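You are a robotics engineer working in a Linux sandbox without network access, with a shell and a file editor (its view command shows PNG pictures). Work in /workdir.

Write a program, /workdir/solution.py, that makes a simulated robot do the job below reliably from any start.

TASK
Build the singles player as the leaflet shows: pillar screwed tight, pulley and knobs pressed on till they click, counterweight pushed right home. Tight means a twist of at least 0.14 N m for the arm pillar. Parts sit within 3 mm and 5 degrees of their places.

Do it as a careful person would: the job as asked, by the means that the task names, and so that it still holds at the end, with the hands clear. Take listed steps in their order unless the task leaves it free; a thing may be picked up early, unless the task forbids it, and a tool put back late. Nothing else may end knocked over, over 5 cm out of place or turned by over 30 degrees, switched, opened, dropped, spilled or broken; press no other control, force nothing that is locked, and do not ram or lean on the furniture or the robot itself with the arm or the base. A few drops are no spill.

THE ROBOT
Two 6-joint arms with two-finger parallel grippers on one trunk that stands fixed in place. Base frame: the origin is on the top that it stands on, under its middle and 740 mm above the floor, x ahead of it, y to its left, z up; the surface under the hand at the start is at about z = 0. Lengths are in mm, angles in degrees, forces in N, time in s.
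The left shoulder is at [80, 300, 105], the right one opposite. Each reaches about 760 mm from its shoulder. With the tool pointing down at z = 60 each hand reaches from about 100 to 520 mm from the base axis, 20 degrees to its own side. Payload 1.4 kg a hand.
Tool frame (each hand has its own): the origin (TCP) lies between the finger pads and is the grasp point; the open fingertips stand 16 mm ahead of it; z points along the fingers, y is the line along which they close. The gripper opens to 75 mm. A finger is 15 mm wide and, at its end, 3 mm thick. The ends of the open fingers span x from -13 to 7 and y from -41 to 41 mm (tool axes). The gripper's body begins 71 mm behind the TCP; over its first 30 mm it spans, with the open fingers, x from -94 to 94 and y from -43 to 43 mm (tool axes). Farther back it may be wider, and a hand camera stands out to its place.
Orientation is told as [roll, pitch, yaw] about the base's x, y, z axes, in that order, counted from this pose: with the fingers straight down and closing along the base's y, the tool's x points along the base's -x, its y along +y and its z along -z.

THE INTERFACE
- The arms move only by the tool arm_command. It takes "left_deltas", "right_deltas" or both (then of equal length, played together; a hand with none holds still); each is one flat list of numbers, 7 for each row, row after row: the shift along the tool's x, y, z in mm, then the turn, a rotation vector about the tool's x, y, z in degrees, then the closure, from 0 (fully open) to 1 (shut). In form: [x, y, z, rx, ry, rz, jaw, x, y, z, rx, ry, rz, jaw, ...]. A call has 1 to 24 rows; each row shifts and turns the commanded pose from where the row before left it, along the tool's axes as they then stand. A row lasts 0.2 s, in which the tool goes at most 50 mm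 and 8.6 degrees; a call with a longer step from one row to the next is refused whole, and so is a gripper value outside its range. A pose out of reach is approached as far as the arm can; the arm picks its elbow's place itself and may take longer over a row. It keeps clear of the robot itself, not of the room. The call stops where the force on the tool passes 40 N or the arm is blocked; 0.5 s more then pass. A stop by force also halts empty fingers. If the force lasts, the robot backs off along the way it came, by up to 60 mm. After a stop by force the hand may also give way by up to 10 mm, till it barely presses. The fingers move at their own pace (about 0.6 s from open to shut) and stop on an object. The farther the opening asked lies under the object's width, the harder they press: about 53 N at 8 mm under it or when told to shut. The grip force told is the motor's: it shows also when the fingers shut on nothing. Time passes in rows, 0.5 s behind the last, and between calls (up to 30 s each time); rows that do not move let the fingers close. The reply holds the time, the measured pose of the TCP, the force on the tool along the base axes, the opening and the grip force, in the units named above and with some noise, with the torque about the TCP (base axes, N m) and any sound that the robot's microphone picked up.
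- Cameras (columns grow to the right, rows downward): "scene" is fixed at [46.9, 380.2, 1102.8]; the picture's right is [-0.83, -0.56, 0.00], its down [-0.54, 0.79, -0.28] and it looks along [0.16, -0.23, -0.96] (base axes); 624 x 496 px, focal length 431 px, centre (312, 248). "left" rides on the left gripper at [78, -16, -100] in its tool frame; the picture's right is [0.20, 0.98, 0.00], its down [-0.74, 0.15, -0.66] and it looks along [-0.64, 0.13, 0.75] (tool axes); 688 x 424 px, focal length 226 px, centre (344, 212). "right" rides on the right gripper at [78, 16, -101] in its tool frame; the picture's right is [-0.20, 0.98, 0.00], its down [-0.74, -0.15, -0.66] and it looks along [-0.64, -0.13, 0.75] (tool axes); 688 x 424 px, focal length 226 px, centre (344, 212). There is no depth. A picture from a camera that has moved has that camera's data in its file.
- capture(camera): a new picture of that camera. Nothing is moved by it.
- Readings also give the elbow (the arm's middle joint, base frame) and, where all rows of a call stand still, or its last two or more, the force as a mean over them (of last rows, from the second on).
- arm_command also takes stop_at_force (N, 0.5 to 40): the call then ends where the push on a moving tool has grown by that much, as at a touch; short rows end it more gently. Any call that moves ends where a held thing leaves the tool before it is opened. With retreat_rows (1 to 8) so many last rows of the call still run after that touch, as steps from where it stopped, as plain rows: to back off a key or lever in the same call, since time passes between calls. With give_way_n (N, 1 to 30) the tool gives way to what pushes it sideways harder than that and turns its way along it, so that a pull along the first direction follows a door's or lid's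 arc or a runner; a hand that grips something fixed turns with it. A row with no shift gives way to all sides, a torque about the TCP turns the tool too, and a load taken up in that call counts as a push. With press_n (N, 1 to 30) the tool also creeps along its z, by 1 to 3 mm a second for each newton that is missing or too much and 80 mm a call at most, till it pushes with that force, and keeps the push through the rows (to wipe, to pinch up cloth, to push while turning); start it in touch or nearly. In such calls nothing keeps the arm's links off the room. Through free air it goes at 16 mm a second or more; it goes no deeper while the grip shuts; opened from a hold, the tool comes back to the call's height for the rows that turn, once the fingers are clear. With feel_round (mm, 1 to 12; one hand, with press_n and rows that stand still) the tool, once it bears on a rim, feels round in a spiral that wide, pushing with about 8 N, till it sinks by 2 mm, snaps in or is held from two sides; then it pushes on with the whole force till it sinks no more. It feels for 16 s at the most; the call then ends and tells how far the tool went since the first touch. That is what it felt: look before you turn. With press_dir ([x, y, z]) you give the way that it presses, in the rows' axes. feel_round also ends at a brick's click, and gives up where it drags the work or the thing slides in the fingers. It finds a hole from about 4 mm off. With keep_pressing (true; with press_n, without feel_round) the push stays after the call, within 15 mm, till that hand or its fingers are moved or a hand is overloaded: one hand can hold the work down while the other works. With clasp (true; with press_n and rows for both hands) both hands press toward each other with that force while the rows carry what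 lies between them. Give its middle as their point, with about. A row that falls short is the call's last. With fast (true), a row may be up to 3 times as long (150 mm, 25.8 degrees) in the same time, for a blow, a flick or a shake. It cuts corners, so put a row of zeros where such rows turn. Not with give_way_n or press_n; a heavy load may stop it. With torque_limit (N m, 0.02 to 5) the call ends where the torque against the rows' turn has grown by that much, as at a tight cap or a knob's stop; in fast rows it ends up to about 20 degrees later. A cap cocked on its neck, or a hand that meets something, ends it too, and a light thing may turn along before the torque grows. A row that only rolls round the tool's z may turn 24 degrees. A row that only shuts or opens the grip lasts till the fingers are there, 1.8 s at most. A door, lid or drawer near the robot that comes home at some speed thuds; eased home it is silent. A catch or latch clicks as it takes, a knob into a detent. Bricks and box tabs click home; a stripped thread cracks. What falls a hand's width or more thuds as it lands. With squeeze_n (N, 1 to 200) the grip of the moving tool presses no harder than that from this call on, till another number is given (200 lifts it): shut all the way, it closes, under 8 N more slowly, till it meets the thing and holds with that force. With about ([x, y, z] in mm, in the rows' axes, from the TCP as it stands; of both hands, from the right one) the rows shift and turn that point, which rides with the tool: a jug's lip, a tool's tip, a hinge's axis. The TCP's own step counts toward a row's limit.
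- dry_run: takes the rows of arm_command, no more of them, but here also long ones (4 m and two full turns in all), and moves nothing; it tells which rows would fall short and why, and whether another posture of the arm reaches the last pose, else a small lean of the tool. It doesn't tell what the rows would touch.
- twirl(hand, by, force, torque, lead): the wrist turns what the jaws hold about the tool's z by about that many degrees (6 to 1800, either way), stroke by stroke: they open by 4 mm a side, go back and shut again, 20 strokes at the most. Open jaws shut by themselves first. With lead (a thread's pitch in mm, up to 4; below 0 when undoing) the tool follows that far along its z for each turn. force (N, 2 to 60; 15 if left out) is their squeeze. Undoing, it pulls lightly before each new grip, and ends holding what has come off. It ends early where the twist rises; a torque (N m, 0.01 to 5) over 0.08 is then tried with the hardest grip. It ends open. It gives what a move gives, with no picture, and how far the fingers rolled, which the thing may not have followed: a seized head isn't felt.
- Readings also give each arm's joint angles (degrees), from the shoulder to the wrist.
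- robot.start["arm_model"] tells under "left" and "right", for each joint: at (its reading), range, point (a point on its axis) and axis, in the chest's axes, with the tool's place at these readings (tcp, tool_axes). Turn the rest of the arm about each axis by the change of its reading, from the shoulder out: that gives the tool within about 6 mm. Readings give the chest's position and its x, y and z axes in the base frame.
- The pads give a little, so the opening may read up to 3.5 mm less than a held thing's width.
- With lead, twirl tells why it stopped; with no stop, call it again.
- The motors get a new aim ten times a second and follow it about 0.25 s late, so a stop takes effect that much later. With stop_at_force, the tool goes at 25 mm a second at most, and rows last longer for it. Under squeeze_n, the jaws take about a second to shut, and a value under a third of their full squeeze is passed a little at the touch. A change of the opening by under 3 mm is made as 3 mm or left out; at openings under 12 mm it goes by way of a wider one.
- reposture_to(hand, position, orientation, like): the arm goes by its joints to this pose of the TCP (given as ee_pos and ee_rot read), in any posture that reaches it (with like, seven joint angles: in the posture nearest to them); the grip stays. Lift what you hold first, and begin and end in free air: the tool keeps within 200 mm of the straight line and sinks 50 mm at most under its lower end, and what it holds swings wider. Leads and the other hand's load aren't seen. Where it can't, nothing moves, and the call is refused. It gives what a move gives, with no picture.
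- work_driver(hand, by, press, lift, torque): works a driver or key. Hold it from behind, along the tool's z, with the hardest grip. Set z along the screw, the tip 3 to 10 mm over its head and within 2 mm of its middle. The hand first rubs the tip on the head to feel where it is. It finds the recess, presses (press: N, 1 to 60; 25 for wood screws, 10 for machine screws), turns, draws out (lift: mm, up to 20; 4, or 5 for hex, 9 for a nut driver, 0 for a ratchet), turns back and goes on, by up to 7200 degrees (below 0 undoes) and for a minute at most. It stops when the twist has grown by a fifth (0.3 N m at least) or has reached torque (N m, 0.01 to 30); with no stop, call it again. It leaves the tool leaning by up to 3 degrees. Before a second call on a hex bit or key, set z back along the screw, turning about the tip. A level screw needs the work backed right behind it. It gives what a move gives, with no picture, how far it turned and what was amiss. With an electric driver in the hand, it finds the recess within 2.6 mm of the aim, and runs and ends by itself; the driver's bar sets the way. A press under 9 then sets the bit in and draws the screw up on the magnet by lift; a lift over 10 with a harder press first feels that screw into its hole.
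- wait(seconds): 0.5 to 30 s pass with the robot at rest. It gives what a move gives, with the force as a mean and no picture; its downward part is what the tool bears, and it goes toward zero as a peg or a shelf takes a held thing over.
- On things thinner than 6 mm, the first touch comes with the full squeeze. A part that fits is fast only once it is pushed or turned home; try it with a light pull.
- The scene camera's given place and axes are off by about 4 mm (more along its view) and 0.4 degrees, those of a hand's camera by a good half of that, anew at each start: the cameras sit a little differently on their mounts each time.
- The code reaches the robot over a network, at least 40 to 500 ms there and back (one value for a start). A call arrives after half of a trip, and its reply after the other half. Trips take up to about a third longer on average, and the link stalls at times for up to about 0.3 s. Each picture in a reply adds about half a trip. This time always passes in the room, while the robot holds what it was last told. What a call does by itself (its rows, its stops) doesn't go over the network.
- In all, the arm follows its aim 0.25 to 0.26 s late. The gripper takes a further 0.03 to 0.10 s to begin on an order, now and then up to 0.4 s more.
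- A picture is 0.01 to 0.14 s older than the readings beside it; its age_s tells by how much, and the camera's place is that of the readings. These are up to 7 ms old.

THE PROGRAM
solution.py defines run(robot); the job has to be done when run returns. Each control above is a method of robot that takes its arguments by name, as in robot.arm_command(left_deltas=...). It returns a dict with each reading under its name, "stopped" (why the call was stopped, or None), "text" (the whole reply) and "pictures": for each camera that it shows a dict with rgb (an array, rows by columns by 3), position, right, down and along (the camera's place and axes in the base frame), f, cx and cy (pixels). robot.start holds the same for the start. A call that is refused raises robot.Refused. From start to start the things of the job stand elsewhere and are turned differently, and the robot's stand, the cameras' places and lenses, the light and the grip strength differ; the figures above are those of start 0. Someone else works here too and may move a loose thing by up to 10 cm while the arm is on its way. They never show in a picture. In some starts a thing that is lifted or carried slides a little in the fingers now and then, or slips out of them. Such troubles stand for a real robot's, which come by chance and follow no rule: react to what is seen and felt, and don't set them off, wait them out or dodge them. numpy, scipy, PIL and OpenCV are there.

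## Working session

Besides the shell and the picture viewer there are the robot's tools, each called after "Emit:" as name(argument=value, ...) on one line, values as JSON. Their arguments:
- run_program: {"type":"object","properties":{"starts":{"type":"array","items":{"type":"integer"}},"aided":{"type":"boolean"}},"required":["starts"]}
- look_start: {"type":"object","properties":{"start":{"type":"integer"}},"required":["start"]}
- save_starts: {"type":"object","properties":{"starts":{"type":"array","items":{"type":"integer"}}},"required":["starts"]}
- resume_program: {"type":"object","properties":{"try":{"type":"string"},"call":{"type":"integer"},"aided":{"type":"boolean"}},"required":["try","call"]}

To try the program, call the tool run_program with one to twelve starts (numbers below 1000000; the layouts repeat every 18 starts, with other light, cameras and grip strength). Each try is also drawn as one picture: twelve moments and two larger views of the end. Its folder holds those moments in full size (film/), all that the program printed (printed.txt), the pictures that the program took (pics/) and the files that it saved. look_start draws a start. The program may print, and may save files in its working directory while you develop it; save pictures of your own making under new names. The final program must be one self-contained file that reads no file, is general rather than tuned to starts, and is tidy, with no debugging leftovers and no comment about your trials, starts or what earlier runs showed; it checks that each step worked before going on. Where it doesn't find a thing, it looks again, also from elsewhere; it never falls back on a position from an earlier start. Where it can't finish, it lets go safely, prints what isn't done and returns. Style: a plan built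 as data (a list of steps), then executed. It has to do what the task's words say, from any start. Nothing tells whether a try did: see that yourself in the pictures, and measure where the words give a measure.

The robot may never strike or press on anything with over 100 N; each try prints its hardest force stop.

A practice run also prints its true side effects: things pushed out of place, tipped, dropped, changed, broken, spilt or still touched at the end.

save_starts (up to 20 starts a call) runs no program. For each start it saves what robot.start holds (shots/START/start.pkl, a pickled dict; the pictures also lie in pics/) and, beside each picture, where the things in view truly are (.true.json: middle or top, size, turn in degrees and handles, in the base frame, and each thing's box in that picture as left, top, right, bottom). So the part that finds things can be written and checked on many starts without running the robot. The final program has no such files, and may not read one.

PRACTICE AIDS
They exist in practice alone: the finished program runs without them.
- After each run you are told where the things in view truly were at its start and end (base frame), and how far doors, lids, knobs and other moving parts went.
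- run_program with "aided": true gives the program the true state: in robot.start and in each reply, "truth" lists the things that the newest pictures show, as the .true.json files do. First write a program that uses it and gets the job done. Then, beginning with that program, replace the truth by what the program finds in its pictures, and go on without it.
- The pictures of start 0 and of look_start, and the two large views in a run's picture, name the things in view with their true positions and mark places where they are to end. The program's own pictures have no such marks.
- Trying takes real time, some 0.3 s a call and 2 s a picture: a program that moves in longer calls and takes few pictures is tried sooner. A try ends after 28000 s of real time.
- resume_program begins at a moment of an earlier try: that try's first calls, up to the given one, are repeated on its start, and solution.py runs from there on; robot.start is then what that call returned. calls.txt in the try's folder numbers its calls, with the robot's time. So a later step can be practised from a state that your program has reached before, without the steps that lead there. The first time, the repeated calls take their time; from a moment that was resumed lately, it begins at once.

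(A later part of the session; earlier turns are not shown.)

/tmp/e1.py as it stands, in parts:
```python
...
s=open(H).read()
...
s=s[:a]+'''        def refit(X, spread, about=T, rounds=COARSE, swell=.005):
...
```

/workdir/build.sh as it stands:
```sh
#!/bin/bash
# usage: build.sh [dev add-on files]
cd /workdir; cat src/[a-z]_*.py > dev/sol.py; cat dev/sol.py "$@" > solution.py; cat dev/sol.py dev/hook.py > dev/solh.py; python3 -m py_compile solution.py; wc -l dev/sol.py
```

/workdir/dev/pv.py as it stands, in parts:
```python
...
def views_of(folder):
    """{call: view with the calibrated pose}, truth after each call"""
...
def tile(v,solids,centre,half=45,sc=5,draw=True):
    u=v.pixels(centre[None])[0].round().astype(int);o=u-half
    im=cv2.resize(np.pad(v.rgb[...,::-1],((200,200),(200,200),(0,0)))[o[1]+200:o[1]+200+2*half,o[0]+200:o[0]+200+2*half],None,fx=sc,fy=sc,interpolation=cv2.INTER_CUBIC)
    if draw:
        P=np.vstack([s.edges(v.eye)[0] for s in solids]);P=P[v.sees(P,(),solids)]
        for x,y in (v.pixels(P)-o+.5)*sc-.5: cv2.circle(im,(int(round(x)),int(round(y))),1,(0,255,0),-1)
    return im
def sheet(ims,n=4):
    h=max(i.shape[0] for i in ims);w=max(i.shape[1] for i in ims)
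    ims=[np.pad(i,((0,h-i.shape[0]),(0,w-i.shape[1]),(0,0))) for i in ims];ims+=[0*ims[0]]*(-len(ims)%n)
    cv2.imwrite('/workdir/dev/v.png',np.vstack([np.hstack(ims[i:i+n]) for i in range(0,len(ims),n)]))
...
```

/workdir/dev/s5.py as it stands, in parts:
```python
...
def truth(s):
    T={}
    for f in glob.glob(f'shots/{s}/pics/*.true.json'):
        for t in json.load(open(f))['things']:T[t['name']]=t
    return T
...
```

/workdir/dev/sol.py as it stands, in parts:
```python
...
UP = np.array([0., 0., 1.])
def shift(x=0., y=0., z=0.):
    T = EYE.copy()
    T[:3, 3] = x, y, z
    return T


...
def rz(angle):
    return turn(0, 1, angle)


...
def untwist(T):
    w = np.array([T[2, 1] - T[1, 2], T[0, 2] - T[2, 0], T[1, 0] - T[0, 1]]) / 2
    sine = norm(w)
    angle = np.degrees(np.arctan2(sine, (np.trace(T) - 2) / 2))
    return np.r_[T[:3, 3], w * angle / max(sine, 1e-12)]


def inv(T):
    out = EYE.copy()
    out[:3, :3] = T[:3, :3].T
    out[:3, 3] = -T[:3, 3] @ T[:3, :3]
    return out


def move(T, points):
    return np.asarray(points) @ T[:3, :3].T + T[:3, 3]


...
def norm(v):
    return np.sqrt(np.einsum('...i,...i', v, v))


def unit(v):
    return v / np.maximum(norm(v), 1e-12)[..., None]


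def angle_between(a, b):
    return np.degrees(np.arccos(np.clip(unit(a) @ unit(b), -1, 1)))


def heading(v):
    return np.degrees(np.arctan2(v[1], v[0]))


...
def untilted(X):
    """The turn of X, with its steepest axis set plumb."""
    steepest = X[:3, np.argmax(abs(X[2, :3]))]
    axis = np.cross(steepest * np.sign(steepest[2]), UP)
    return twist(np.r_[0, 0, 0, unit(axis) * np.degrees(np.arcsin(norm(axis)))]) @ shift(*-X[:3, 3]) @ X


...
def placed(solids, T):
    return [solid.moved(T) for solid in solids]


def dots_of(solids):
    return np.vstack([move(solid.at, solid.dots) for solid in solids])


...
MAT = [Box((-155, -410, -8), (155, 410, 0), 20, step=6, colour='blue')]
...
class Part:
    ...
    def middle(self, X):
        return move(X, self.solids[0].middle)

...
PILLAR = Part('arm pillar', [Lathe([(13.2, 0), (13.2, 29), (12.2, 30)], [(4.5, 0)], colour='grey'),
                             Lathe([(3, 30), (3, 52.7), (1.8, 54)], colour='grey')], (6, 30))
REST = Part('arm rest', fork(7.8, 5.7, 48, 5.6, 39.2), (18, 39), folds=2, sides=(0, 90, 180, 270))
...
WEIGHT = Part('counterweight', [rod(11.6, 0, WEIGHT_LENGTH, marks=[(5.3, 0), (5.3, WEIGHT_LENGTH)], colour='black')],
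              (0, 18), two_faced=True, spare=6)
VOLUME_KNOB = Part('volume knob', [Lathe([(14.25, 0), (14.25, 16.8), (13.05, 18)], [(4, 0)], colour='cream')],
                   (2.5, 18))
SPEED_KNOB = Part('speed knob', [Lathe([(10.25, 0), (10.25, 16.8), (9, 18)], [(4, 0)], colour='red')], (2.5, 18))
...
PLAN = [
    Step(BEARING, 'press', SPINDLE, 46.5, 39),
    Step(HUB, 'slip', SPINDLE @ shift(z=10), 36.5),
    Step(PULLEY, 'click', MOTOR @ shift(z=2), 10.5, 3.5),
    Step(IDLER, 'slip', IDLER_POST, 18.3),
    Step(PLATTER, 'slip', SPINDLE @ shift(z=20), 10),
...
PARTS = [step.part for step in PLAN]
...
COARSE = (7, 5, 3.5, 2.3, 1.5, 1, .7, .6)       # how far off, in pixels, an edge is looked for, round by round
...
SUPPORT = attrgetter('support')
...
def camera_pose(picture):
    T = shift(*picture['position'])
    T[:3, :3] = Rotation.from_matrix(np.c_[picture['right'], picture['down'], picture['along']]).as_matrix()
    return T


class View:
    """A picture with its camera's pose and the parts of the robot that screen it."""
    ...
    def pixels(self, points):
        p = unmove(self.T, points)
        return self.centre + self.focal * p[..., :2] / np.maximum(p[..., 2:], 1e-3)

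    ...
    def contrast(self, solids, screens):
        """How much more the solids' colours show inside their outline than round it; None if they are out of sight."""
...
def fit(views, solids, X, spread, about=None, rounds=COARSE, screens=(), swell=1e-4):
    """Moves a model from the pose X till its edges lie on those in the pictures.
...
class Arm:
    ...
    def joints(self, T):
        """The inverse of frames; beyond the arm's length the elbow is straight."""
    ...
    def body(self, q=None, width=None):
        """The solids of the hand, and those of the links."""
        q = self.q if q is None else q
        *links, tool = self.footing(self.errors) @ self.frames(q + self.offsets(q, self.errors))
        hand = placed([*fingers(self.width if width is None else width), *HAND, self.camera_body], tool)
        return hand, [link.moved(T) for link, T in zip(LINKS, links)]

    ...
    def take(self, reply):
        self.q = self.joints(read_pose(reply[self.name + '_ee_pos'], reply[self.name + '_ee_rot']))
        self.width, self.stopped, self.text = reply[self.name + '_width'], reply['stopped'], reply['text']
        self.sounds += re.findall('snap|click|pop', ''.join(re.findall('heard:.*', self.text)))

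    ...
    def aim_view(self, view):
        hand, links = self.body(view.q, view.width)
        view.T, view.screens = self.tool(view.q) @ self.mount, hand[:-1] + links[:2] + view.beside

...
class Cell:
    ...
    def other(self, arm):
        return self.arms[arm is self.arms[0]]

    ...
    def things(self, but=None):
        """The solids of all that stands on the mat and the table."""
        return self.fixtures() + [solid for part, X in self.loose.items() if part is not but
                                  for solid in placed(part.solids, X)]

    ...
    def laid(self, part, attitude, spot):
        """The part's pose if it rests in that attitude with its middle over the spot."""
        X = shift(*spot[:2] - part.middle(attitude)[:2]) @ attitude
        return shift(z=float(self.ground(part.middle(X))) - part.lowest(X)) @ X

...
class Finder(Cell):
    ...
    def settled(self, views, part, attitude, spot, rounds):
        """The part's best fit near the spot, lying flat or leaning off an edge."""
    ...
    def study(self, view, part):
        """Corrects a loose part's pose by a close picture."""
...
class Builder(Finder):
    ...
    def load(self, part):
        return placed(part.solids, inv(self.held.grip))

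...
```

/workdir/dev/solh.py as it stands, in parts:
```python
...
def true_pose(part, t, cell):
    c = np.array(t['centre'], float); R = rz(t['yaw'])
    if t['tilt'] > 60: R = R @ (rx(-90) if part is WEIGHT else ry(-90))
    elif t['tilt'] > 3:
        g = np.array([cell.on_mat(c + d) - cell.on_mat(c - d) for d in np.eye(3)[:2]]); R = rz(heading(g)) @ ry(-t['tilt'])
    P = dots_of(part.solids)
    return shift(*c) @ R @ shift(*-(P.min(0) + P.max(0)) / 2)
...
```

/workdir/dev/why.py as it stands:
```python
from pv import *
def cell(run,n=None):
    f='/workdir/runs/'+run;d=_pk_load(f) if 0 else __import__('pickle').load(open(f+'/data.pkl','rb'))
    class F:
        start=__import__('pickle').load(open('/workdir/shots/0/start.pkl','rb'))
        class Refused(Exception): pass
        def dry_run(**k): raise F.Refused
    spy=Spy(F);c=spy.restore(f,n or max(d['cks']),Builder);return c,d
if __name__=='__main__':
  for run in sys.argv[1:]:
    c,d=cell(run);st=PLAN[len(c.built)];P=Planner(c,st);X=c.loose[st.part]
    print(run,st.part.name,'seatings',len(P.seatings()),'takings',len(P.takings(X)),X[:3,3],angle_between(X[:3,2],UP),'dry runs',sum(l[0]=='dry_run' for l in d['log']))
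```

```bash
cd /workdir/dev; export OMP_NUM_THREADS=1 OPENBLAS_NUM_THREADS=1; cat > v85.py <<'EOF'
from why import *
c,get,out,d=views_of('024_start85')
c2,_=cell('024_start85',481)
ims=[]
for n in (486,489,505):
    v=get(n);t=v.truth['arm rest'];X=c2.loose[REST];X0=X.copy()
    c2.loose[REST]=X
    try: c2.study(v,REST)
    except Trouble as e: print(e)
    Y=c2.loose[REST];print(n,REST.middle(X0),REST.middle(Y),v.eye, v.q)
    ims+= [tile(v,placed(REST.solids,X0),REST.middle(X0),70,3),tile(v,placed(REST.solids,Y),REST.middle(X0),70,3)]
    c2.loose[REST]=X0
sheet(ims[0::2]+ims[1::2],3)
EOF
python3 v85.py
```

```text
486 [451.64 -88.97  27.6 ] [457.72 -98.88  27.6 ] [443.25  28.52 131.57] [ 40.21  62.5   18.55  75.59  65.07 -41.6 ]
489 [451.64 -88.97  27.6 ] [453.65 -87.19  27.6 ] [ 325.13 -118.56   96.45] [ 52.69  45.95  55.37  49.01 123.24  52.35]
505 [451.64 -88.97  27.6 ] [453.37 -94.07  27.6 ] [441.88  31.37 123.79] [ 39.55  58.95  27.48  69.9   64.93 -39.12]
```

View /workdir/dev/v.png

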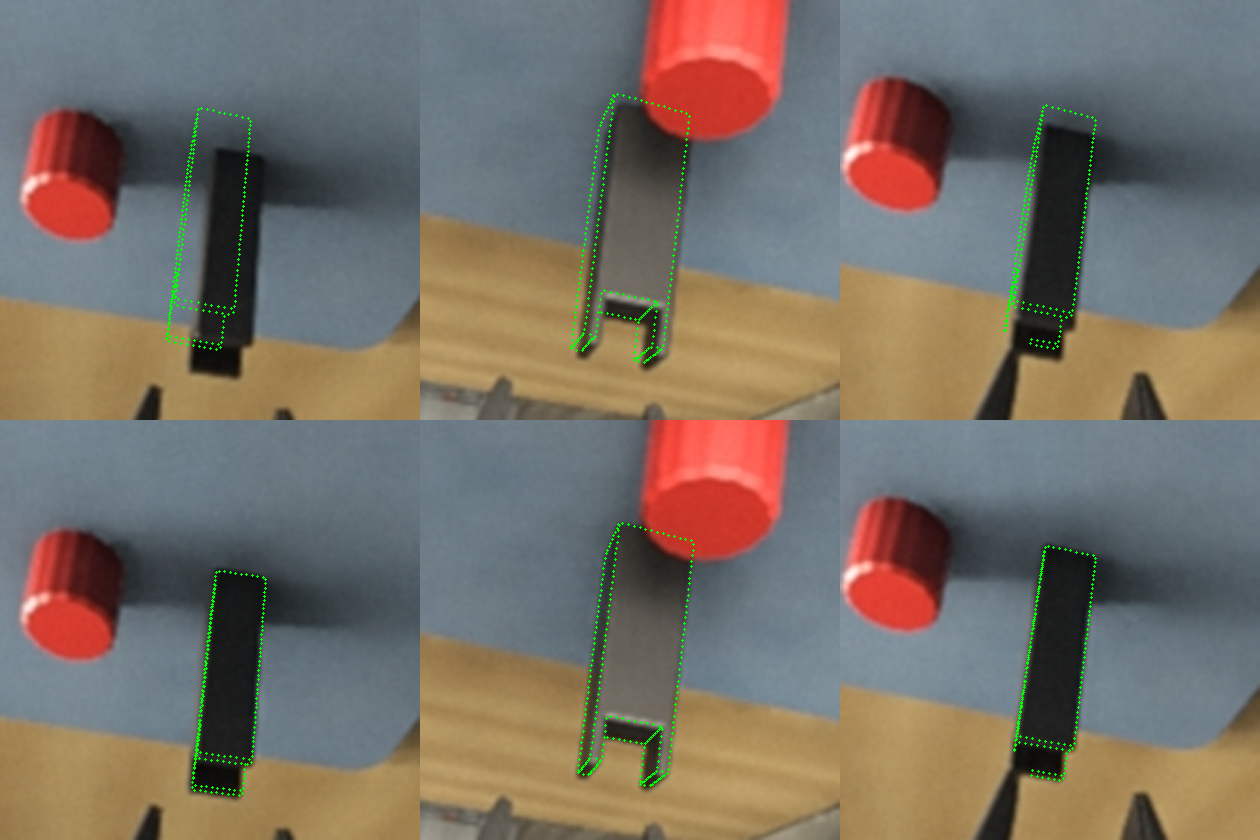

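```bash
cd /workdir/dev; export OMP_NUM_THREADS=1 OPENBLAS_NUM_THREADS=1; cat > v85b.py <<'EOF'
from why import *
c,d=cell('024_start85',481)
a=c.arms[0]
for i in range(481,509):
    n,k,r,p=d['log'][i]
    if 't' in r and n!='capture':
        a.take(r);print(i+1,n,len(k.get('left_deltas',[]))//7,r['left_joint angles'],a.q,r['left_force'],r['text'][-100:].split('\n')[-1] if 'reach' in r['text'] else '')
    if n=='capture':
        P=camera_pose(p[k['camera']]);print(i+1,'cap',a.joints(P@inv(a.rated_mount)),p[k['camera']].get('age_s'),p[k['camera']]['right'])
print(a.errors)
EOF
python3 v85b.py; grep -h -A3 "plan counterweight" ../runs/024_start84/log.txt | cut -c1-200; grep -m1 gauge ../runs/024_start84/log.txt;  grep -m1 gauge ../runs/024_start85/log.txt
```

```text
482 arm_command 24 [32.1, 38.7, 0.0, 41.4, 77.7, 69.4, -24.9] [ 32.1   38.7   41.32  77.65  69.38 -24.88] [0.4, -0.8, 0.9] 
483 arm_command 11 [40.2, 62.4, 0.0, 18.4, 75.0, 65.1, -41.6] [ 40.21  62.59  18.07  75.23  65.1  -41.63] [-3.6, 3.3, -0.2] 
484 cap [ 40.36  62.94  18.08  76.    65.24 -41.48] 0.101 [ 0.97  0.21 -0.14]
485 wait 0 [40.2, 62.5, 0.0, 18.5, 75.6, 65.1, -41.6] [ 40.21  62.5   18.55  75.59  65.07 -41.6 ] [-2.8, 2.0, -2.0] 
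486 cap [ 40.35  62.51  18.46  75.51  65.24 -41.48] 0.079 [ 0.97  0.21 -0.14]
487 arm_command 24 [51.3, 46.5, 0.0, 48.9, 55.5, 117.2, 42.0] [ 51.29  46.51  48.95  55.44 117.13  42.05] [4.1, -4.7, 0.7] 
488 arm_command 7 [52.7, 46.0, 0.0, 55.3, 49.0, 123.2, 52.3] [ 52.69  45.95  55.37  49.01 123.24  52.35] [5.6, -7.8, 1.5] 
489 cap [ 52.74  45.85  55.42  49.1  123.35  52.39] 0.073 [-0.26  0.94 -0.24]
490 arm_command 1 [52.7, 46.0, 0.0, 55.4, 49.0, 123.4, 52.4] [ 52.68  45.96  55.36  49.03 123.38  52.34] [3.5, -3.9, 0.0] 
491 arm_command 6 [52.3, 48.0, 0.0, 41.6, 60.8, 123.6, 52.2] [ 52.34  48.13  41.46  60.93 123.58  52.24] [-5.0, 7.9, -3.1] 
492 arm_command 17 [29.6, 10.3, 0.0, 80.6, 65.3, 79.8, 100.0] [ 29.67  10.26  80.62  65.31  79.8  100.06] [3.1, -1.9, 3.1] 
493 cap [ 29.72   9.99  81.08  65.09  79.82 100.1 ] 0.095 [-0.94  0.12 -0.32]
494 arm_command 21 [-49.1, -27.1, 0.0, 101.5, 74.8, 90.7, 0.7] [-49.08 -27.11 101.55  74.77  90.62   0.7 ] [1.7, -0.3, -0.2] 
495 arm_command 0 [-49.1, -27.1, 0.0, 101.5, 74.8, 90.7, 0.7] [-49.14 -27.08 101.54  74.84  90.64   0.74] [1.9, 0.4, 0.4] 
496 cap [ 51.39  61.95  13.76  98.1  101.17  53.2 ] 0.099 [-0.24  0.97 -0.02]
497 arm_command 0 [-49.2, -27.1, 0.0, 101.6, 74.9, 90.7, 0.7] [-49.09 -27.12 101.62  74.82  90.77   0.78] [1.2, 1.2, 1.0] 
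498 cap [ 60.36  57.53  13.76 114.02 103.29 179.04] 0.076 [-0.75 -0.62 -0.24]
499 arm_command 0 [-49.2, -27.1, 0.0, 101.6, 74.9, 90.7, 0.7] [-49.09 -27.03 101.54  74.9   90.76   0.78] [1.1, -0.1, 1.1] 
500 cap [ 51.93  48.56  23.96  76.52 104.13 105.87] 0.073 [-0.79  0.27 -0.55]
501 arm_command 0 [-49.2, -27.1, 0.0, 101.6, 74.9, 90.7, 0.7] [-49.12 -27.09 101.62  74.88  90.75   0.76] [0.7, 0.1, 1.1] 
502 arm_command 0 [-49.2, -27.1, 0.0, 101.6, 74.9, 90.7, 0.7] [-49.15 -27.11 101.62  74.89  90.73   0.73] [1.0, 0.4, -0.4] 
503 arm_command 24 [22.7, 40.9, 0.0, 44.1, 69.4, 69.9, -31.5] [ 22.69  40.83  44.25  69.29  69.8  -31.45] [-9.3, 3.8, -5.1] 
504 arm_command 7 [39.6, 58.6, 0.0, 28.1, 69.5, 65.0, -39.1] [ 39.55  58.95  27.48  69.9   64.93 -39.12] [-0.2, 1.0, -0.2] 
505 cap [ 39.74  58.67  27.93  69.53  65.1  -38.94] 0.073 [ 0.95  0.26 -0.16]
506 arm_command 7 [40.4, 53.5, 0.0, 40.7, 59.6, 65.3, -37.3] [ 40.35  53.44  40.81  59.57  65.33 -37.23] [2.0, 1.0, 3.1] 
507 arm_command 7 [41.1, 52.7, 0.0, 44.3, 53.2, 64.4, -36.7] [ 41.08  52.7   44.38  53.1   64.43 -36.61] [3.6, -4.4, 7.5] 
508 arm_command 1 [41.1, 52.7, 0.0, 44.6, 52.8, 64.1, -36.7] [ 41.12  52.79  44.46  52.89  64.15 -36.72] [-2.6, -0.2, 5.3] 
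509 arm_command 8 [41.1, 56.4, 0.0, 32.1, 64.1, 64.7, -36.8] [ 41.07  56.24  32.42  63.92  64.67 -36.82] [-10.2, 7.4, -3.1] 
[ 0.61 -0.01 -0.22  2.23  2.21 -4.82  0.49  0.12  0.68  8.83 -5.06 -3.42 -0.09 -0.7 ]
[739 t982] plan counterweight left final cost [0.2 0.1] q [ 58.  50.  52.  64. 109.  54.] [ 36.  26.  77.  58. 104.  34.]
[741 t986] study counterweight merit [0.71 0.61] change [-3.8 10.7  3.3 86.8 18.3  0. ] at [ 348. -113.   25.] 78  TRUE [355.0, -115.0, 23.0] yaw -90.0 tilt 90
[741 t986] plan counterweight right final cost [0.2 0.6] q [ 27.   8. 117.  39.  65. -56.] [41. 39. 58. 58. 88. 47.]
[746 t1002] study counterweight merit [0.81 0.77] change [ 0.8  3.1 11.7 71.9 53.1  0. ] at [ 355. -110.   23.] 90  TRUE [355.0, -115.0, 23.0] yaw -90.0 tilt 90
[758 t1002] plan counterweight right to [169.   0.  12.] cost [0. 0.] q [ 31.  19. 102.  49.  92.  34.] [ 70.  12. 113.  48.  96.  73.]
[760 t1011] study counterweight merit [0.86 0.81] change [0.  4.7 0.  0.1 0.  0. ] at [ 355. -115.   23.] 90  TRUE [355.0, -115.0, 23.0] yaw -90.0 tilt 90
[764 t1017] grasp right lean 7 width -0.2 miss [-0.5  0.8 -0.4  0.2 -0.4  0.1]
[766 t1018]   held sup 0.85 170 slid [-0.5 -0.6 -1.1  0.   0.   0. ] 
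--
[794 t1031] plan counterweight right final cost [0.2 0.6] q [  73.   13.  111.   56.   74. -105.] [41. 39. 58. 58. 88. 47.]
[798 t1045] study counterweight merit [0.68 0.8 ] change [ 0.   1.4  3.9 -0.4  0.   0. ] at [156.   3.  12.] 90  TRUE [160.0, 1.0, 12.0] yaw -90.0 tilt 90
[801 t1050] grasp right lean 15 width -0.8 miss [-0.5  0.8  0.7 -0.2 -0.1 -0.1]
[803 t1052]   held sup 0.74 165 slid [ 0.4 -0.6 -0.9  0.   0.   0. ] 
gauge [-0.74 -0.1   0.    0.    0.    0.03] [-0.3  0.2  0.1 -0.3 -1.3 -0.4  0.5  0.2  0.6  1.3  1.8 -0.3  0.1 -0.9] [ 0.1 -0.3 -0.5  3.9  0.9 -2.9  0.4  0.1  0.5 13.9  2.5 -4.2 -0.4 -0.4]
gauge [0.52 1.99 0.   0.   0.   0.11] [ 0.6  0.  -0.2  2.2  2.2 -4.8  0.5  0.1  0.7  8.8 -5.1 -3.4 -0.1 -0.7] [ 0.4  0.6  0.   0.   2.3 -1.4  0.5  0.1  0.7  1.9  3.8  0.6  0.  -0.9]
```

```bash
cd /workdir/dev; export OMP_NUM_THREADS=1 OPENBLAS_NUM_THREADS=1; cat > el.py <<'EOF'
import glob,re,pickle,numpy as np
np.set_printoptions(suppress=True,precision=1,linewidth=200)
rows=[]
for f in sorted(glob.glob('/workdir/runs/02[1234]_start*')):
    try: d=pickle.load(open(f+'/data.pkl','rb'));L=open(f+'/log.txt').read()
    except Exception as e: continue
    for m in re.finditer(r'\[(\d+) t\d+\] study (\w+) merit \[([\d.]+) .*? at \[(.*?)\] (\d+)  TRUE \[(.*?)\] yaw \S+ tilt (\d+)',L):
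        n=int(m[1]);name=m[2]
        if name in('arm','pillar') or float(m[3])<.75 or abs(int(m[5])-int(m[7]))>4: continue
        at=np.array(m[4].split(),float);tr=np.array(m[6].split(','),float)
        l=d['log'][n-1-d['n0']]
        if l[0]!='capture': continue
        cam=l[1]['camera'];i=n-1-d['n0']
        while 't' not in d['log'][i][2] or cam+'_joint angles' not in d['log'][i][2]: i-=1
        q=np.delete(d['log'][i][2][cam+'_joint angles'],2);foot=np.array([60,300 if cam=='left' else -300]);r=tr[:2]-foot;R=np.linalg.norm(r);r/=R;e=(at-tr)[:2]
        rows.append((q[2],R,e@r,e@[-r[1],r[0]],f[-11:],n,name,q))
rows.sort(key=lambda r:r[0])
for r in rows[:25]: print(np.array(r[:4]),*r[4:])
A=np.array([r[:4] for r in rows])
for lo,hi in((0,35),(35,50),(50,70),(70,90),(90,110),(110,130),(130,180)):
    B=A[(A[:,0]>=lo)&(A[:,0]<hi)];print(lo,hi,len(B),np.median(B[:,2:],0),B[:,2:].std(0))
print([(r[4:7],np.array(r[:4])) for r in rows if np.hypot(r[2],r[3])>7])
EOF
python3 el.py; python3 -c "
import pickle;s=pickle.load(open('/workdir/shots/0/start.pkl','rb'));print([j['range'] for j in s['arm_model']['left']['joints']] if 'joints' in s['arm_model']['left'] else s['arm_model']['left'])"
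```

```text
[ 18.5 551.5  12.   -2.2] 024_start85 486 rest [ 40.2  62.5  18.5  75.6  65.1 -41.6]
[ 26.4 551.5  13.4  -2.2] 023_start67 714 rest [ 39.8  58.5  26.4  71.9  65.4 -39.9]
[ 26.9 551.5   9.9  -4.3] 023_start67 708 rest [ 40.3  58.8  26.9  72.3  65.  -41. ]
[ 27.  551.5   4.2   1.4] 022_start49 1278 rest [ 48.4  58.3  27.   71.5 108.9  49.3]
[ 28.1 551.5   4.9  -2.1] 024_start85 505 rest [ 39.6  58.6  28.1  69.5  65.  -39.1]
[ 28.3 509.2   2.    1.1] 022_start54 498 counterweight [ 54.9  58.1  28.3  83.9 106.1  54.1]
[ 29.  551.5   5.    0.7] 023_start67 722 rest [ 40.1  57.   29.   69.8  66.6 -37.2]
[ 30.9 551.5   2.8   4.2] 023_start67 731 rest [ 47.7  56.3  30.9  69.8 108.9  48.2]
[ 31.9 548.    2.1  -3.5] 022_start55 647 rest [ 40.4  55.2  31.9  67.4  67.9 -37.4]
[ 32.7 547.5   7.9   1.7] 024_start83 315 platter [ 50.6  57.6  32.7  69.  108.5  35.4]
[ 33.5 509.2  -0.6  -0.8] 024_start76 1013 counterweight [48.3 56.  33.5 76.5 79.9 46. ]
[ 34.  509.2   1.2   1.6] 024_start82 627 counterweight [ 56.   55.4  34.   79.1 106.1  53.2]
[ 34.9 499.    1.1  -1.9] 024_start88 695 knob [56.3 54.6 34.9 74.4 90.1 -4.6]
[ 35.  499.   -0.3  -2.2] 022_start52 645 knob [56.7 54.7 35.  73.8 90.3 -4. ]
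[ 35.3 548.   -0.   -2.8] 024_start73 644 rest [ 40.5  53.6  35.3  66.7  66.4 -39.6]
[ 35.6 509.2   0.3   2.2] 022_start48 723 counterweight [ 57.9  53.5  35.6  77.8 109.6  56.7]
[ 35.6 547.5   5.8   2.5] 023_start65 342 platter [ 50.6  56.2  35.6  66.9 108.5  35.6]
[ 36.6 476.    4.3   7.8] 022_start47 618 rest [-33.4  52.6  36.6  81.9  81.3 -33.9]
[ 36.8 483.    2.6   3.2] 023_start62 504 rest [-36.3  52.   36.8  80.3  81.2 -33.1]
[ 37.  494.4   0.2  -1.4] 022_start51 778 counterweight [53.4 52.3 37.  78.4 99.8 54.7]
[ 37.1 476.    4.3   7.8] 024_start83 617 rest [-33.7  52.4  37.1  82.   81.8 -33.7]
[ 37.4 503.9   1.1  -1.9] 024_start87 932 knob [ 56.8  53.3  37.4  72.4  79.1 -33.7]
[ 37.7 547.5   7.2   2.4] 022_start47 363 platter [ 50.9  55.2  37.7  66.3 108.2  35.8]
[ 38.2 550.4   2.9   2.7] 023_start62 286 platter [ 49.4  55.   38.2  65.  106.8  34.7]
[ 38.6 548.    3.5  -3.6] 022_start50 469 rest [ 40.2  52.9  38.6  65.   73.3 -26.7]
0 35 13 [ 4.2 -0.8] [4.3 2.4]
35 50 30 [ 1.7 -0.5] [2. 3.]
50 70 58 [0.9 0.9] [1.3 2.4]
70 90 72 [1.3 0.7] [2.  2.4]
90 110 76 [ 1.  -0.2] [1.3 2.3]
110 130 88 [ 1.  -0.2] [1.6 2.3]
130 180 84 [1.  0.6] [1.5 1.7]
[(('024_start85', 486, 'rest'), array([ 18.5, 551.5,  12. ,  -2.2])), (('023_start67', 714, 'rest'), array([ 26.4, 551.5,  13.4,  -2.2])), (('023_start67', 708, 'rest'), array([ 26.9, 551.5,   9.9,  -4.3])), (('024_start83', 315, 'platter'), array([ 32.7, 547.5,   7.9,   1.7])), (('022_start47', 618, 'rest'), array([ 36.6, 476. ,   4.3,   7.8])), (('024_start83', 617, 'rest'), array([ 37.1, 476. ,   4.3,   7.8])), (('022_start47', 363, 'platter'), array([ 37.7, 547.5,   7.2,   2.4])), (('023_start65', 734, 'rest'), array([ 38.8, 476. ,   4.3,   7.8])), (('023_start65', 1454, 'knob'), array([ 55.4, 465.4,   3.7,   6.3])), (('023_start65',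 223, 'hub'), array([ 77.5, 420.6,   7.6,   0.7])), (('022_start47', 261, 'hub'), array([ 79.2, 420.6,   7.6,   0.7])), (('022_start47', 724, 'knob'), array([ 81.8, 372. ,   1.3,   7.1])), (('022_start47', 297, 'pulley'), array([ 82.9, 407.6,   7.2,   0.7])), (('023_start65', 1419, 'knob'), array([ 82.9, 372. ,   2.7,   7.1])), (('022_start47', 679, 'counterweight'), array([ 84.5, 358.3,   3.6,   7.2])), (('023_start65', 1376, 'counterweight'), array([ 85.1, 358.3,   2.8,   6.7])), (('024_start83', 692, 'counterweight'), array([ 85.8, 358.3,   4.2,   6.4])), (('022_start47', 388, 'adapter'), array([ 98.9, 318.1,   1.7,   7.4])), (('024_start83', 341, 'adapter'), array([ 99.5, 318.1,   2.5,   6.8])), (('022_start47', 215, 'bearing'), array([135.1, 137.2,   6.3,  -5.6])), (('024_start83', 163, 'bearing'), array([135.7, 137.2,   5.3,  -4.7]))]
{'at': [0.5, 25.27, 0.0, 75.16, 80.13, 89.65, 0.75], 'range': [[-148.0, 173.0], [-88.0, 118.0], [0.0, 0.0], [2.0, 175.0], [-88.0, 88.0], [2.0, 178.0], [-118.0, 118.0]], 'point': [[60.0, 300.0, -40.9], [80.0, 299.8, 0.0], [80.0, 299.8, 0.0], [192.7, 298.8, 238.8], [444.5, 296.6, 253.4], [483.3, 296.3, 179.0], [443.4, 296.4, 144.1]], 'axis': [[0.0, 0.0, -1.0], [0.0087, 1.0, 0.0], [0.0, 0.0, 0.0], [0.0087, 1.0, 0.0], [0.0087, 1.0, 0.0], [0.9999, -0.0087, -0.0098], [0.0099, 0.0061, 0.9999]], 'slides': [False, False, False, False, False, False, False], 'tcp': [398.1, 295.5, 13.6], 'tool_axes': [[-0.9999, -0.0044, 0.0099], [-0.0044, 1.0, -0.006], [-0.0099, -0.0061, -0.9999]]}
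```

```bash
cd /workdir/dev; export OMP_NUM_THREADS=1 OPENBLAS_NUM_THREADS=1; cat > v85c.py <<'EOF'
from why import *
for run,ns in (('024_start85',(484,486,505,2518,2567)),('023_start67',(708,714,722,731))):
    c,get,out,d=views_of(run)
    for n in ns:
        v=get(n);T=v.truth
        parts=[p for p in (REST,SPEED_KNOB,VOLUME_KNOB,WEIGHT) if p.name in T and (T[p.name]['tilt']<3 or p is WEIGHT)]
        model=[s for p in parts for s in placed(p.solids,true_pose(p,T[p.name],c) if p is WEIGHT else c.laid(p,rz(T[p.name]['yaw']+(90 if 0 else 0)),np.array(T[p.name]['centre'])))]+placed(MAT,c.mat)
        tool=v.arm.tool(v.q)
        fs=[fit([v],model,shift(*s),(10,10,10,1.5,1.5,1.5),shift(*tool[:3,3])) for s in ((0,0,0),(6,-8,0),(3,-4,3),(0,0,-5))]
        f=max(fs,key=SUPPORT);true=inv(f.pose)@tool
        r=unit((tool[:3,3]-(60,300,0))*(1,1,0));F=np.c_[r,np.cross(UP,r),UP]
        print(n,v.q,'tool',tool[:3,3],'true-est',(true-tool)[:3,3]@F,untwist(inv(f.pose))[3:]@F,round(f.support,2),v.pixels(np.array([[451,-89,8.]]))[0])
EOF
python3 v85c.py
```

```text
484 [ 40.21  62.59  18.07  75.23  65.1  -41.63] tool [458.71 -88.57  89.12] true-est [-13.84  17.71  15.37] [ 3.06  1.75 -2.74] 0.14 [340.94  89.97]
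486 [ 40.21  62.5   18.55  75.59  65.07 -41.6 ] tool [456.73 -86.93  87.11] true-est [-8.22 -0.56 -3.61] [ 0.42 -0.45  0.5 ] 0.72 [344.35  95.75]
505 [ 39.55  58.95  27.48  69.9   64.93 -39.12] tool [460.02 -83.57  79.67] true-est [-3.27  0.12 -1.79] [ 0.39 -0.3   0.55] 0.75 [339.73 106.48]
2518 [55.87 39.01 63.92 60.12 86.    1.99] tool [317.5  -87.19  67.59] true-est [ 0.73  0.14 -0.85] [ 0.51 -0.25  0.34] 0.77 [444.14 215.44]
2567 [46.97 47.24 49.83 58.4  88.37  7.45] tool [414.41 -84.6   72.17] true-est [0.09 0.36 0.63] [-0.13  0.06 -0.07] 0.79 [370.19 157.08]
708 [ 40.3   59.28  25.94  72.9   64.99 -41.01] tool [451.32 -83.43  82.16] true-est [-5.42  0.5  -4.44] [0.17 0.08 0.39] 0.83 [353.67 106.12]
714 [ 39.82  58.21  26.95  71.53  65.38 -39.93] tool [456.8  -81.42  87.78] true-est [-6.77 -2.84 -6.29] [0.23 0.93 0.04] 0.85 [344.92  99.17]
722 [ 40.07  57.15  28.76  69.93  66.64 -37.19] tool [456.99 -81.8   88.88] true-est [-3.16 -2.36 -1.6 ] [ 0.24 -0.16  0.02] 0.83 [344.35  97.61]
731 [ 47.66  56.16  31.15  69.71 108.84  48.23] tool [448.39 -83.37  85.51] true-est [-1.68 -3.53 -1.13] [ 0.08 -0.27 -0.24] 0.82 [345.71  97.14]
```

```bash
cd /workdir/dev; export OMP_NUM_THREADS=1 OPENBLAS_NUM_THREADS=1; grep -h "study counterweight" ../runs/02[234]_start*/log.txt | cut -c1-150 | awk '{print}' | sed 's/study counterweight//' | awk -F'merit' '{print $2}' | sort | head -24; cat > v74.py <<'EOF'
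from why import *
ims=[];ims2=[];ims3=[]
for run,ck,ns in (('024_start74',None,(837,841,845)),('024_start84',None,(741,))):
  c,get,out,d=views_of(run)
  ck=[k for k,v in d['cks'].items() if v['built']==9][0]
  c2,_=cell(run,ck)
  for n in ns:
    v=get(n);X0=c2.loose[WEIGHT]
    f=c2.settled([v],WEIGHT,untilted(X0),WEIGHT.middle(X0),COARSE);print(n,f.merit,f.support,WEIGHT.middle(f.pose),v.contrast(placed(WEIGHT.solids,f.pose),c2.things(WEIGHT)))
    c2.study(v,WEIGHT);Y=c2.loose[WEIGHT];c2.loose[WEIGHT]=X0
    ims+=[tile(v,placed(WEIGHT.solids,X0),WEIGHT.middle(X0),50,3,False)];ims2+=[tile(v,placed(WEIGHT.solids,f.pose),WEIGHT.middle(X0),50,3)];ims3+=[tile(v,placed(WEIGHT.solids,Y),WEIGHT.middle(X0),50,3)]
sheet(ims+ims2+ims3,4)
EOF
python3 v74.py
```

```text
 [0.64 0.52] change [-0.3 -4.6 -4.1 -7.4 -4.1  0. ] at [351. -18.  24.] 86  TRUE [355.0, -15.0, 23.0] yaw -90.0 t
 [0.65 0.53] change [-1.6 11.9  1.8 89.6 -3.6  0. ] at [ 300. -462.   25.] 92  TRUE [305.0, -465.0, 23.0] yaw -90.
 [0.66 0.52] change [  4.9  -0.9   7.3 -46.6 -72.8   0. ] at [ 306. -462.   25.] 85  TRUE [305.0, -465.0, 23.0] y
 [0.66 0.52] change [-12.1  -0.3   7.9   8.5  86.1   0. ] at [ 305. -463.   24.] 96  TRUE [305.0, -465.0, 23.0] y
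 [0.66 0.74] change [0.  0.9 3.1 0.5 0.  0. ] at [159.  -1.  12.] 90  TRUE [160.0, -2.0, 12.0] yaw -90.0 tilt 90
 [0.67 0.54] change [ -1.6 -13.    2.2 -86.8  -5.4   0. ] at [ 348. -117.   25.] 86  TRUE [355.0, -115.0, 23.0] 
 [0.67 0.54] change [-1.5 11.8  2.4 87.9 -5.4  0. ] at [ 299. -463.   25.] 94  TRUE [305.0, -465.0, 23.0] yaw -90
 [0.68 0.53] change [ -2.9  -2.8   8.3 -15.6  87.1   0. ] at [ 305. -462.   25.] 92  TRUE [305.0, -465.0, 23.0] ya
 [0.68 0.54] change [  4.5   2.9  11.    6.6 -86.2   0. ] at [ 303. -462.   25.] 94  TRUE [305.0, -465.0, 23.0] ya
 [0.68 0.54] change [-8.2  6.2  9.2 64.4 61.3  0. ] at [355. -15.  25.] 86  TRUE [355.0, -15.0, 23.0] yaw -90.0 ti
 [0.68 0.55] change [  5.4  -1.4   8.1 -46.8 -73.2   0. ] at [ 305. -462.   25.] 95  TRUE [305.0, -465.0, 23.0] ya
 [0.68 0.55] change [-1.1  8.8 10.9 89.1  4.   0. ] at [ 354. -114.   23.] 93  TRUE [355.0, -115.0, 23.0] yaw -9
 [0.68 0.55] change [-8.9  1.6 11.9 -3.9 87.9  0. ] at [ 302. -463.   25.] 93  TRUE [305.0, -465.0, 23.0] yaw -90.
 [0.68 0.8 ] change [ 0.   1.4  3.9 -0.4  0.   0. ] at [156.   3.  12.] 90  TRUE [160.0, 1.0, 12.0] yaw -90.0 til
 [0.69 0.55] change [ -3.5  -3.7   7.5 -42.   76.2   0. ] at [ 306. -462.   25.] 94  TRUE [305.0, -465.0, 23.0] ya
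 [0.69 0.56] change [  4.8   3.2   8.3   7.4 -86.1   0. ] at [ 305. -462.   25.] 95  TRUE [305.0, -465.0, 23.0] ya
 [0.69 0.56] change [-4.9 -3.2  7.9 -7.2 85.6  0. ] at [ 306. -462.   25.] 95  TRUE [305.0, -465.0, 23.0] yaw -90.
 [0.69 0.57] change [-3.7 10.4  4.8 86.1 19.4  0. ] at [351. -15.  24.] 77  TRUE [355.0, -15.0, 23.0] yaw -90.0 ti
 [0.7  0.76] change [ 0.  -4.2  2.5  0.3  0.   0. ] at [220.  -1.  20.] 90  TRUE [221.0, 0.0, 20.0] yaw -90.0 ti
 [0.71 0.61] change [  9.8  11.   13.1  70.3 -53.4   0. ] at [351. -16.  25.] 105  TRUE [355.0, -15.0, 23.0] yaw -
 [0.71 0.61] change [ -0.1 -10.4  10.3 -86.4 -18.2   0. ] at [ 354. -112.   25.] 102  TRUE [355.0, -115.0, 23.0] 
 [0.71 0.61] change [-3.8 10.7  3.3 86.8 18.3  0. ] at [ 348. -113.   25.] 78  TRUE [355.0, -115.0, 23.0] yaw -90.
 [0.71 0.64] change [-0.3 10.7 10.7 89.3 -2.3  0. ] at [363. -92.  23.] 91  TRUE [360.0, -93.0, 23.0] yaw -90.0 ti
 [0.72 0.62] change [ -4.2  -7.5   9.4 -70.5  52.2   0. ] at [ 304. -465.   25.] 76  TRUE [305.0, -465.0, 23.0] y
837 0.5327752358296468 0.447399679602561 [ 302.89 -462.76   22.6 ] 0.7757757
841 0.5591436106971862 0.4632078328212045 [ 304.05 -463.04   22.6 ] 0.8218146
845 0.568704668157722 0.47357211093631385 [ 302.87 -464.28   22.6 ] 0.8287323
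741 0.5310574761945408 0.4271269730907833 [ 349.53 -115.42   23.74] 0.73749024
```

View /workdir/dev/v.png

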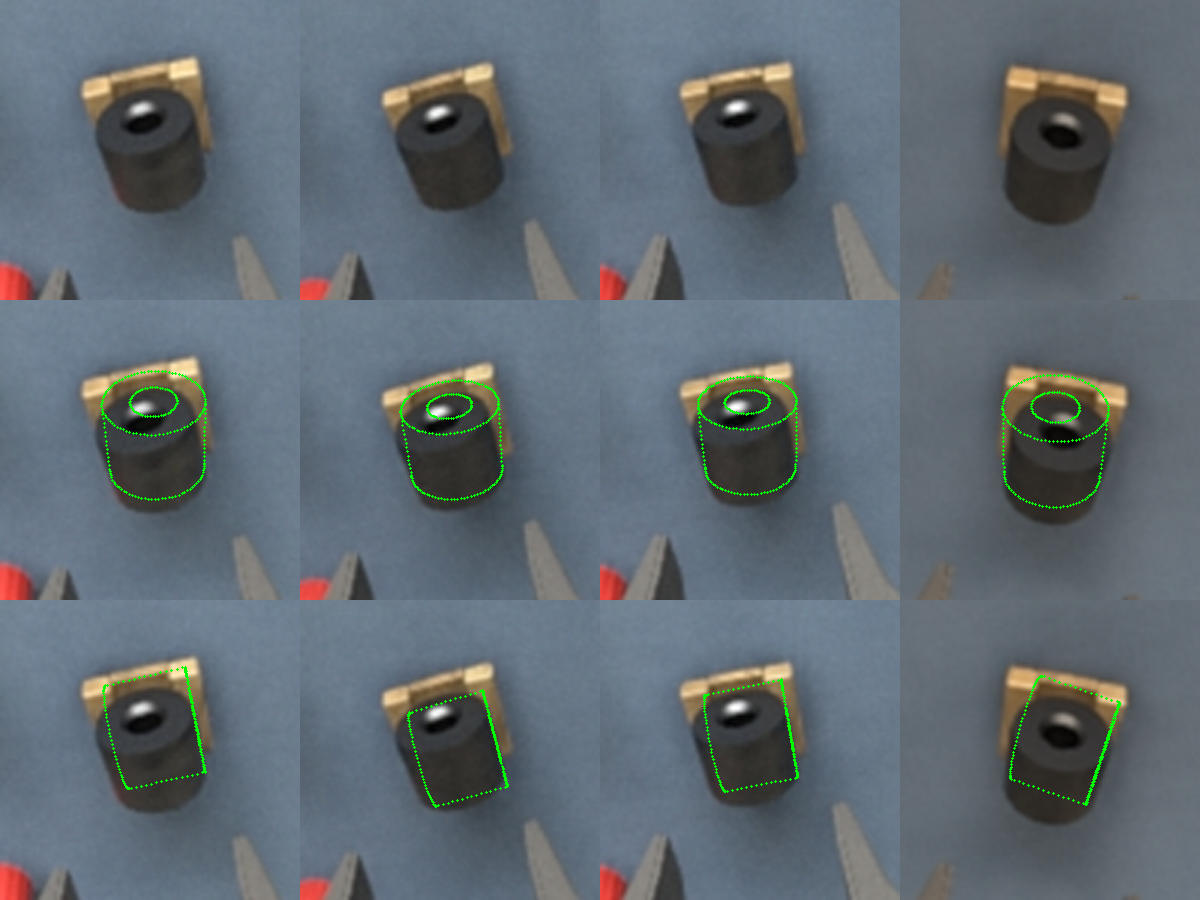

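```bash
cd /workdir/dev; export OMP_NUM_THREADS=1 OPENBLAS_NUM_THREADS=1; cat > st0.py <<'EOF'
from why import *
import glob,pickle
out=[]
for f in sorted(glob.glob('/workdir/runs/02[1234]_start*')):
    run=f.split('/')[-1]
    try: c,get,shots,d=views_of(run);L=open(f+'/log.txt').read()
    except Exception as e: print(run,e);continue
    cks=sorted(d['cks']);seen=set()
    steps=[(int(a),int(b)) for a,b in re.findall(r'== checkpoint (\d+): built (\d+)',L)]
    for m in re.finditer(r'\[(\d+) t\d+\] study (\w+) ',L):
        n=int(m[1]);ck=max(k for k in cks if k<=n);K=d['cks'][ck]
        plan=re.findall(r'plan (.*?) (?:left|right)',L[:m.start()])[-1];part=next(p for p in PARTS if p.name==plan)
        if n not in shots or part.name not in K['loose']: continue
        v=get(n);t=v.truth.get(part.name);t0=K['truth'].get(part.name)
        if not t or not t0 or norm(np.array(t['centre'])-t0['centre'])>2.5 or abs(t['tilt']-t0['tilt'])>3: continue
        key=(part.name,tuple((v.eye/15).round()))
        if key in seen: continue
        seen.add(key)
        out.append(dict(run=run,n=n,ck=ck,part=part.name,t=t,file=shots[n][3],pic=shots[n][4],names=v.names,T=v.T,screens=[(s,) for s in ()],q=v.q,width=v.width,arm=v.arm.name,q2=shots[n][6],K={k:K[k] for k in('mat','plinth','leaflet','loose','built')},errs=[a['errors'] for a in K['arms']]))
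    print(run,len(out),flush=True)
import zlib
for o in out: o['names']=zlib.compress(o['names'].tobytes())
pickle.dump(out,open('ds/studies.pkl','wb'))
EOF
python3 st0.py | tail -3
cat > st1.py <<'EOF'
from why import *
import pickle,zlib,time
class F0:
    start=pickle.load(open('/workdir/shots/0/start.pkl','rb'))
    class Refused(Exception): pass
DS=pickle.load(open('/workdir/dev/ds/studies.pkl','rb'))
C=Builder(F0)
def setup(o):
    c=C;K=o['K'];c.mat,c.plinth,c.leaflet,c.built=K['mat'],K['plinth'],K['leaflet'],PLAN[:K['built']]
    c.loose={p:K['loose'][p.name] for p in PARTS if p.name in K['loose']}
    for a,e in zip(c.arms,o['errs']): a.errors=e
    arm=c.arms[o['arm']=='right'];v=View(dict(o['pic'],rgb=cv2.imread(o['file'])[...,::-1].copy()))
    v.names=np.frombuffer(zlib.decompress(o['names']),np.uint8).reshape(v.rgb.shape[:2]);v.arm,v.q,v.width=arm,o['q'],o['width'];v.beside=sum(c.other(arm).body(o['q2']),[]);arm.aim_view(v);v.T=o['T']
    return c,v,next(p for p in PARTS if p.name==o['part'])
def judge(o,part,X):
    t=o['t'];D=dots_of(part.solids);mid=move(X,(D.min(0)+D.max(0))/2);e=mid-t['centre']
    tilt=angle_between(X[:3,2],UP);tilt=min(tilt,180-tilt) if part.two_faced else tilt
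    yaw=0
    if part is WEIGHT: yaw=(heading(X[:,2])+90)%180-90
    elif part is PILLAR: yaw=(heading(X[:,2])-t['yaw'])%360-180
    elif part.folds: yaw=(heading(X[:,0])-t['yaw']+180/part.folds)%(360/part.folds)-180/part.folds
    return np.r_[e,tilt-t['tilt'],yaw]
if __name__=='__main__':
    k,N=map(int,sys.argv[1:3]);t0=time.time();bad=0;n=0
    for o in DS[k::N]:
        if len(sys.argv)>3 and not re.search(sys.argv[3],o['part']): continue
        c,v,part=setup(o);n+=1
        try: c.study([v] if 'views' in Finder.study.__code__.co_varnames[:2] else v,part);e=judge(o,part,c.loose[part])
        except Trouble: e=None
        if e is None or norm(e[:2])>11 or abs(e[2])>3 or abs(e[3])>7 or abs(e[4])>7: bad+=1;print(o['run'][:3]+o['run'][9:],o['n'],o['part'],o['t']['tilt'],'ASTRAY' if e is None else e.round(0))
    print('bad',bad,'of',n,round(time.time()-t0))
EOF
cd ..; ./build.sh dev/hook.py dev/log.py; cd dev; python3 st1.py 0 2 > /tmp/a.txt & python3 st1.py 1 2 > /tmp/b.txt; wait; sort /tmp/a.txt /tmp/b.txt
```

```text
024_start88 424
024_start89 435
024_start93 448
2120 dev/sol.py
02246 334 arm pillar 90 [ -1.   0.   0.  -0. -30.]
02247 424 arm pillar 90 [ 6.  2.  0.  0. 90.]
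02248 513 arm pillar 90 [-1.  0.  0.  0. 90.]
02249 778 arm pillar 90 [  0.   1.   0.   0. -89.]
02250 339 arm pillar 90 [  2.  -4.   0.   0. -91.]
02251 539 arm pillar 90 [ 1.  1.  0.  0. 11.]
02253 358 arm pillar 90 [ -1.  -0.   0.   0. -48.]
02255 433 arm pillar 90 [ -0.  -2.   0.  -0. -10.]
02257 636 arm pillar 90 [  0.  -1.   0.  -0. -90.]
02358 1251 arm pillar 90 [-1. -0.  0.  0. 57.]
02359 1440 arm pillar 90 [ -0.  -2.   0.   0. 107.]
02360 464 arm pillar 90 [  0.  -1.   0.   0. -88.]
02361 455 arm pillar 90 [-1.  1.  0.  0. 90.]
02362 405 arm pillar 90 [  6.   4.   0.   0. -23.]
02363 177 platter hub 0 ASTRAY
02363 192 platter hub 0 ASTRAY
02363 525 arm pillar 90 [-2.  0.  0. -0. 88.]
02364 384 arm pillar 90 [  0.  -0.   0.   0. -91.]
02365 465 arm pillar 90 [ 5.  2.  0.  0. 90.]
02366 1209 counterweight 90 [ -7.  -2.   2.  -4. -89.]
02366 693 arm pillar 90 [-1.  1.  0.  0. 90.]
02367 496 arm pillar 90 [  0.   0.   0.   0. -89.]
02375 348 arm pillar 90 [  1.  -2.   0.   0. -88.]
02375 84 brass bearing 22 [ -2.   1.  -5. -22.   0.]
02473 452 arm pillar 90 [ -2.   0.   0.   0. -91.]
02474 837 counterweight 90 [ -5.   3.   2.  -2. -90.]
02474 841 counterweight 90 [ 1.  3.  2. -5. 90.]
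02474 845 counterweight 90 [-3.  2.  2. -3. 89.]
02474 873 counterweight 90 [-1.  2.  2. -5. 90.]
02474 883 counterweight 90 [-0. -3. -4. -4. -2.]
02476 1002 counterweight 90 [-1.  1.  0. -3. 90.]
02476 763 arm pillar 90 [ 2. -2.  0.  0. 58.]
02476 994 counterweight 90 [ -1.   3.   2. -12.  88.]
02478 376 arm pillar 90 [  0.  -1.   0.   0. -88.]
02482 334 arm pillar 90 [  1.   1.   0.   0. -31.]
02483 381 arm pillar 90 [ 6.  2.  0.  0. 27.]
02484 531 arm pillar 90 [-2.  1.  0.  0. 53.]
02484 741 counterweight 90 [ -7.   2.   2. -12.  89.]
02485 486 arm rest 0 [  7. -10.   0.   0.   2.]
02487 125 brass bearing 0 [ 4.  3. -8.  0.  0.]
02487 590 arm pillar 90 [ 0.  1.  0.  0. 12.]
02487 856 counterweight 90 [  3.   1.   0.  -2. -89.]
02487 91 brass bearing 0 [ 5.  4. -8.  0.  0.]
02488 606 counterweight 90 [ -4.  -0.   1. -13. -89.]
02493 104 brass bearing 22 [ -2.   2.  -5. -22.   0.]
02493 142 brass bearing 22 [ -3.   2.  -5. -22.   0.]
02493 820 arm pillar 90 [ -1.   0.   0.  -0. -90.]
02493 86 brass bearing 22 [ -2.   0.  -5. -22.   0.]
bad 21 of 224 36
bad 27 of 224 30
```

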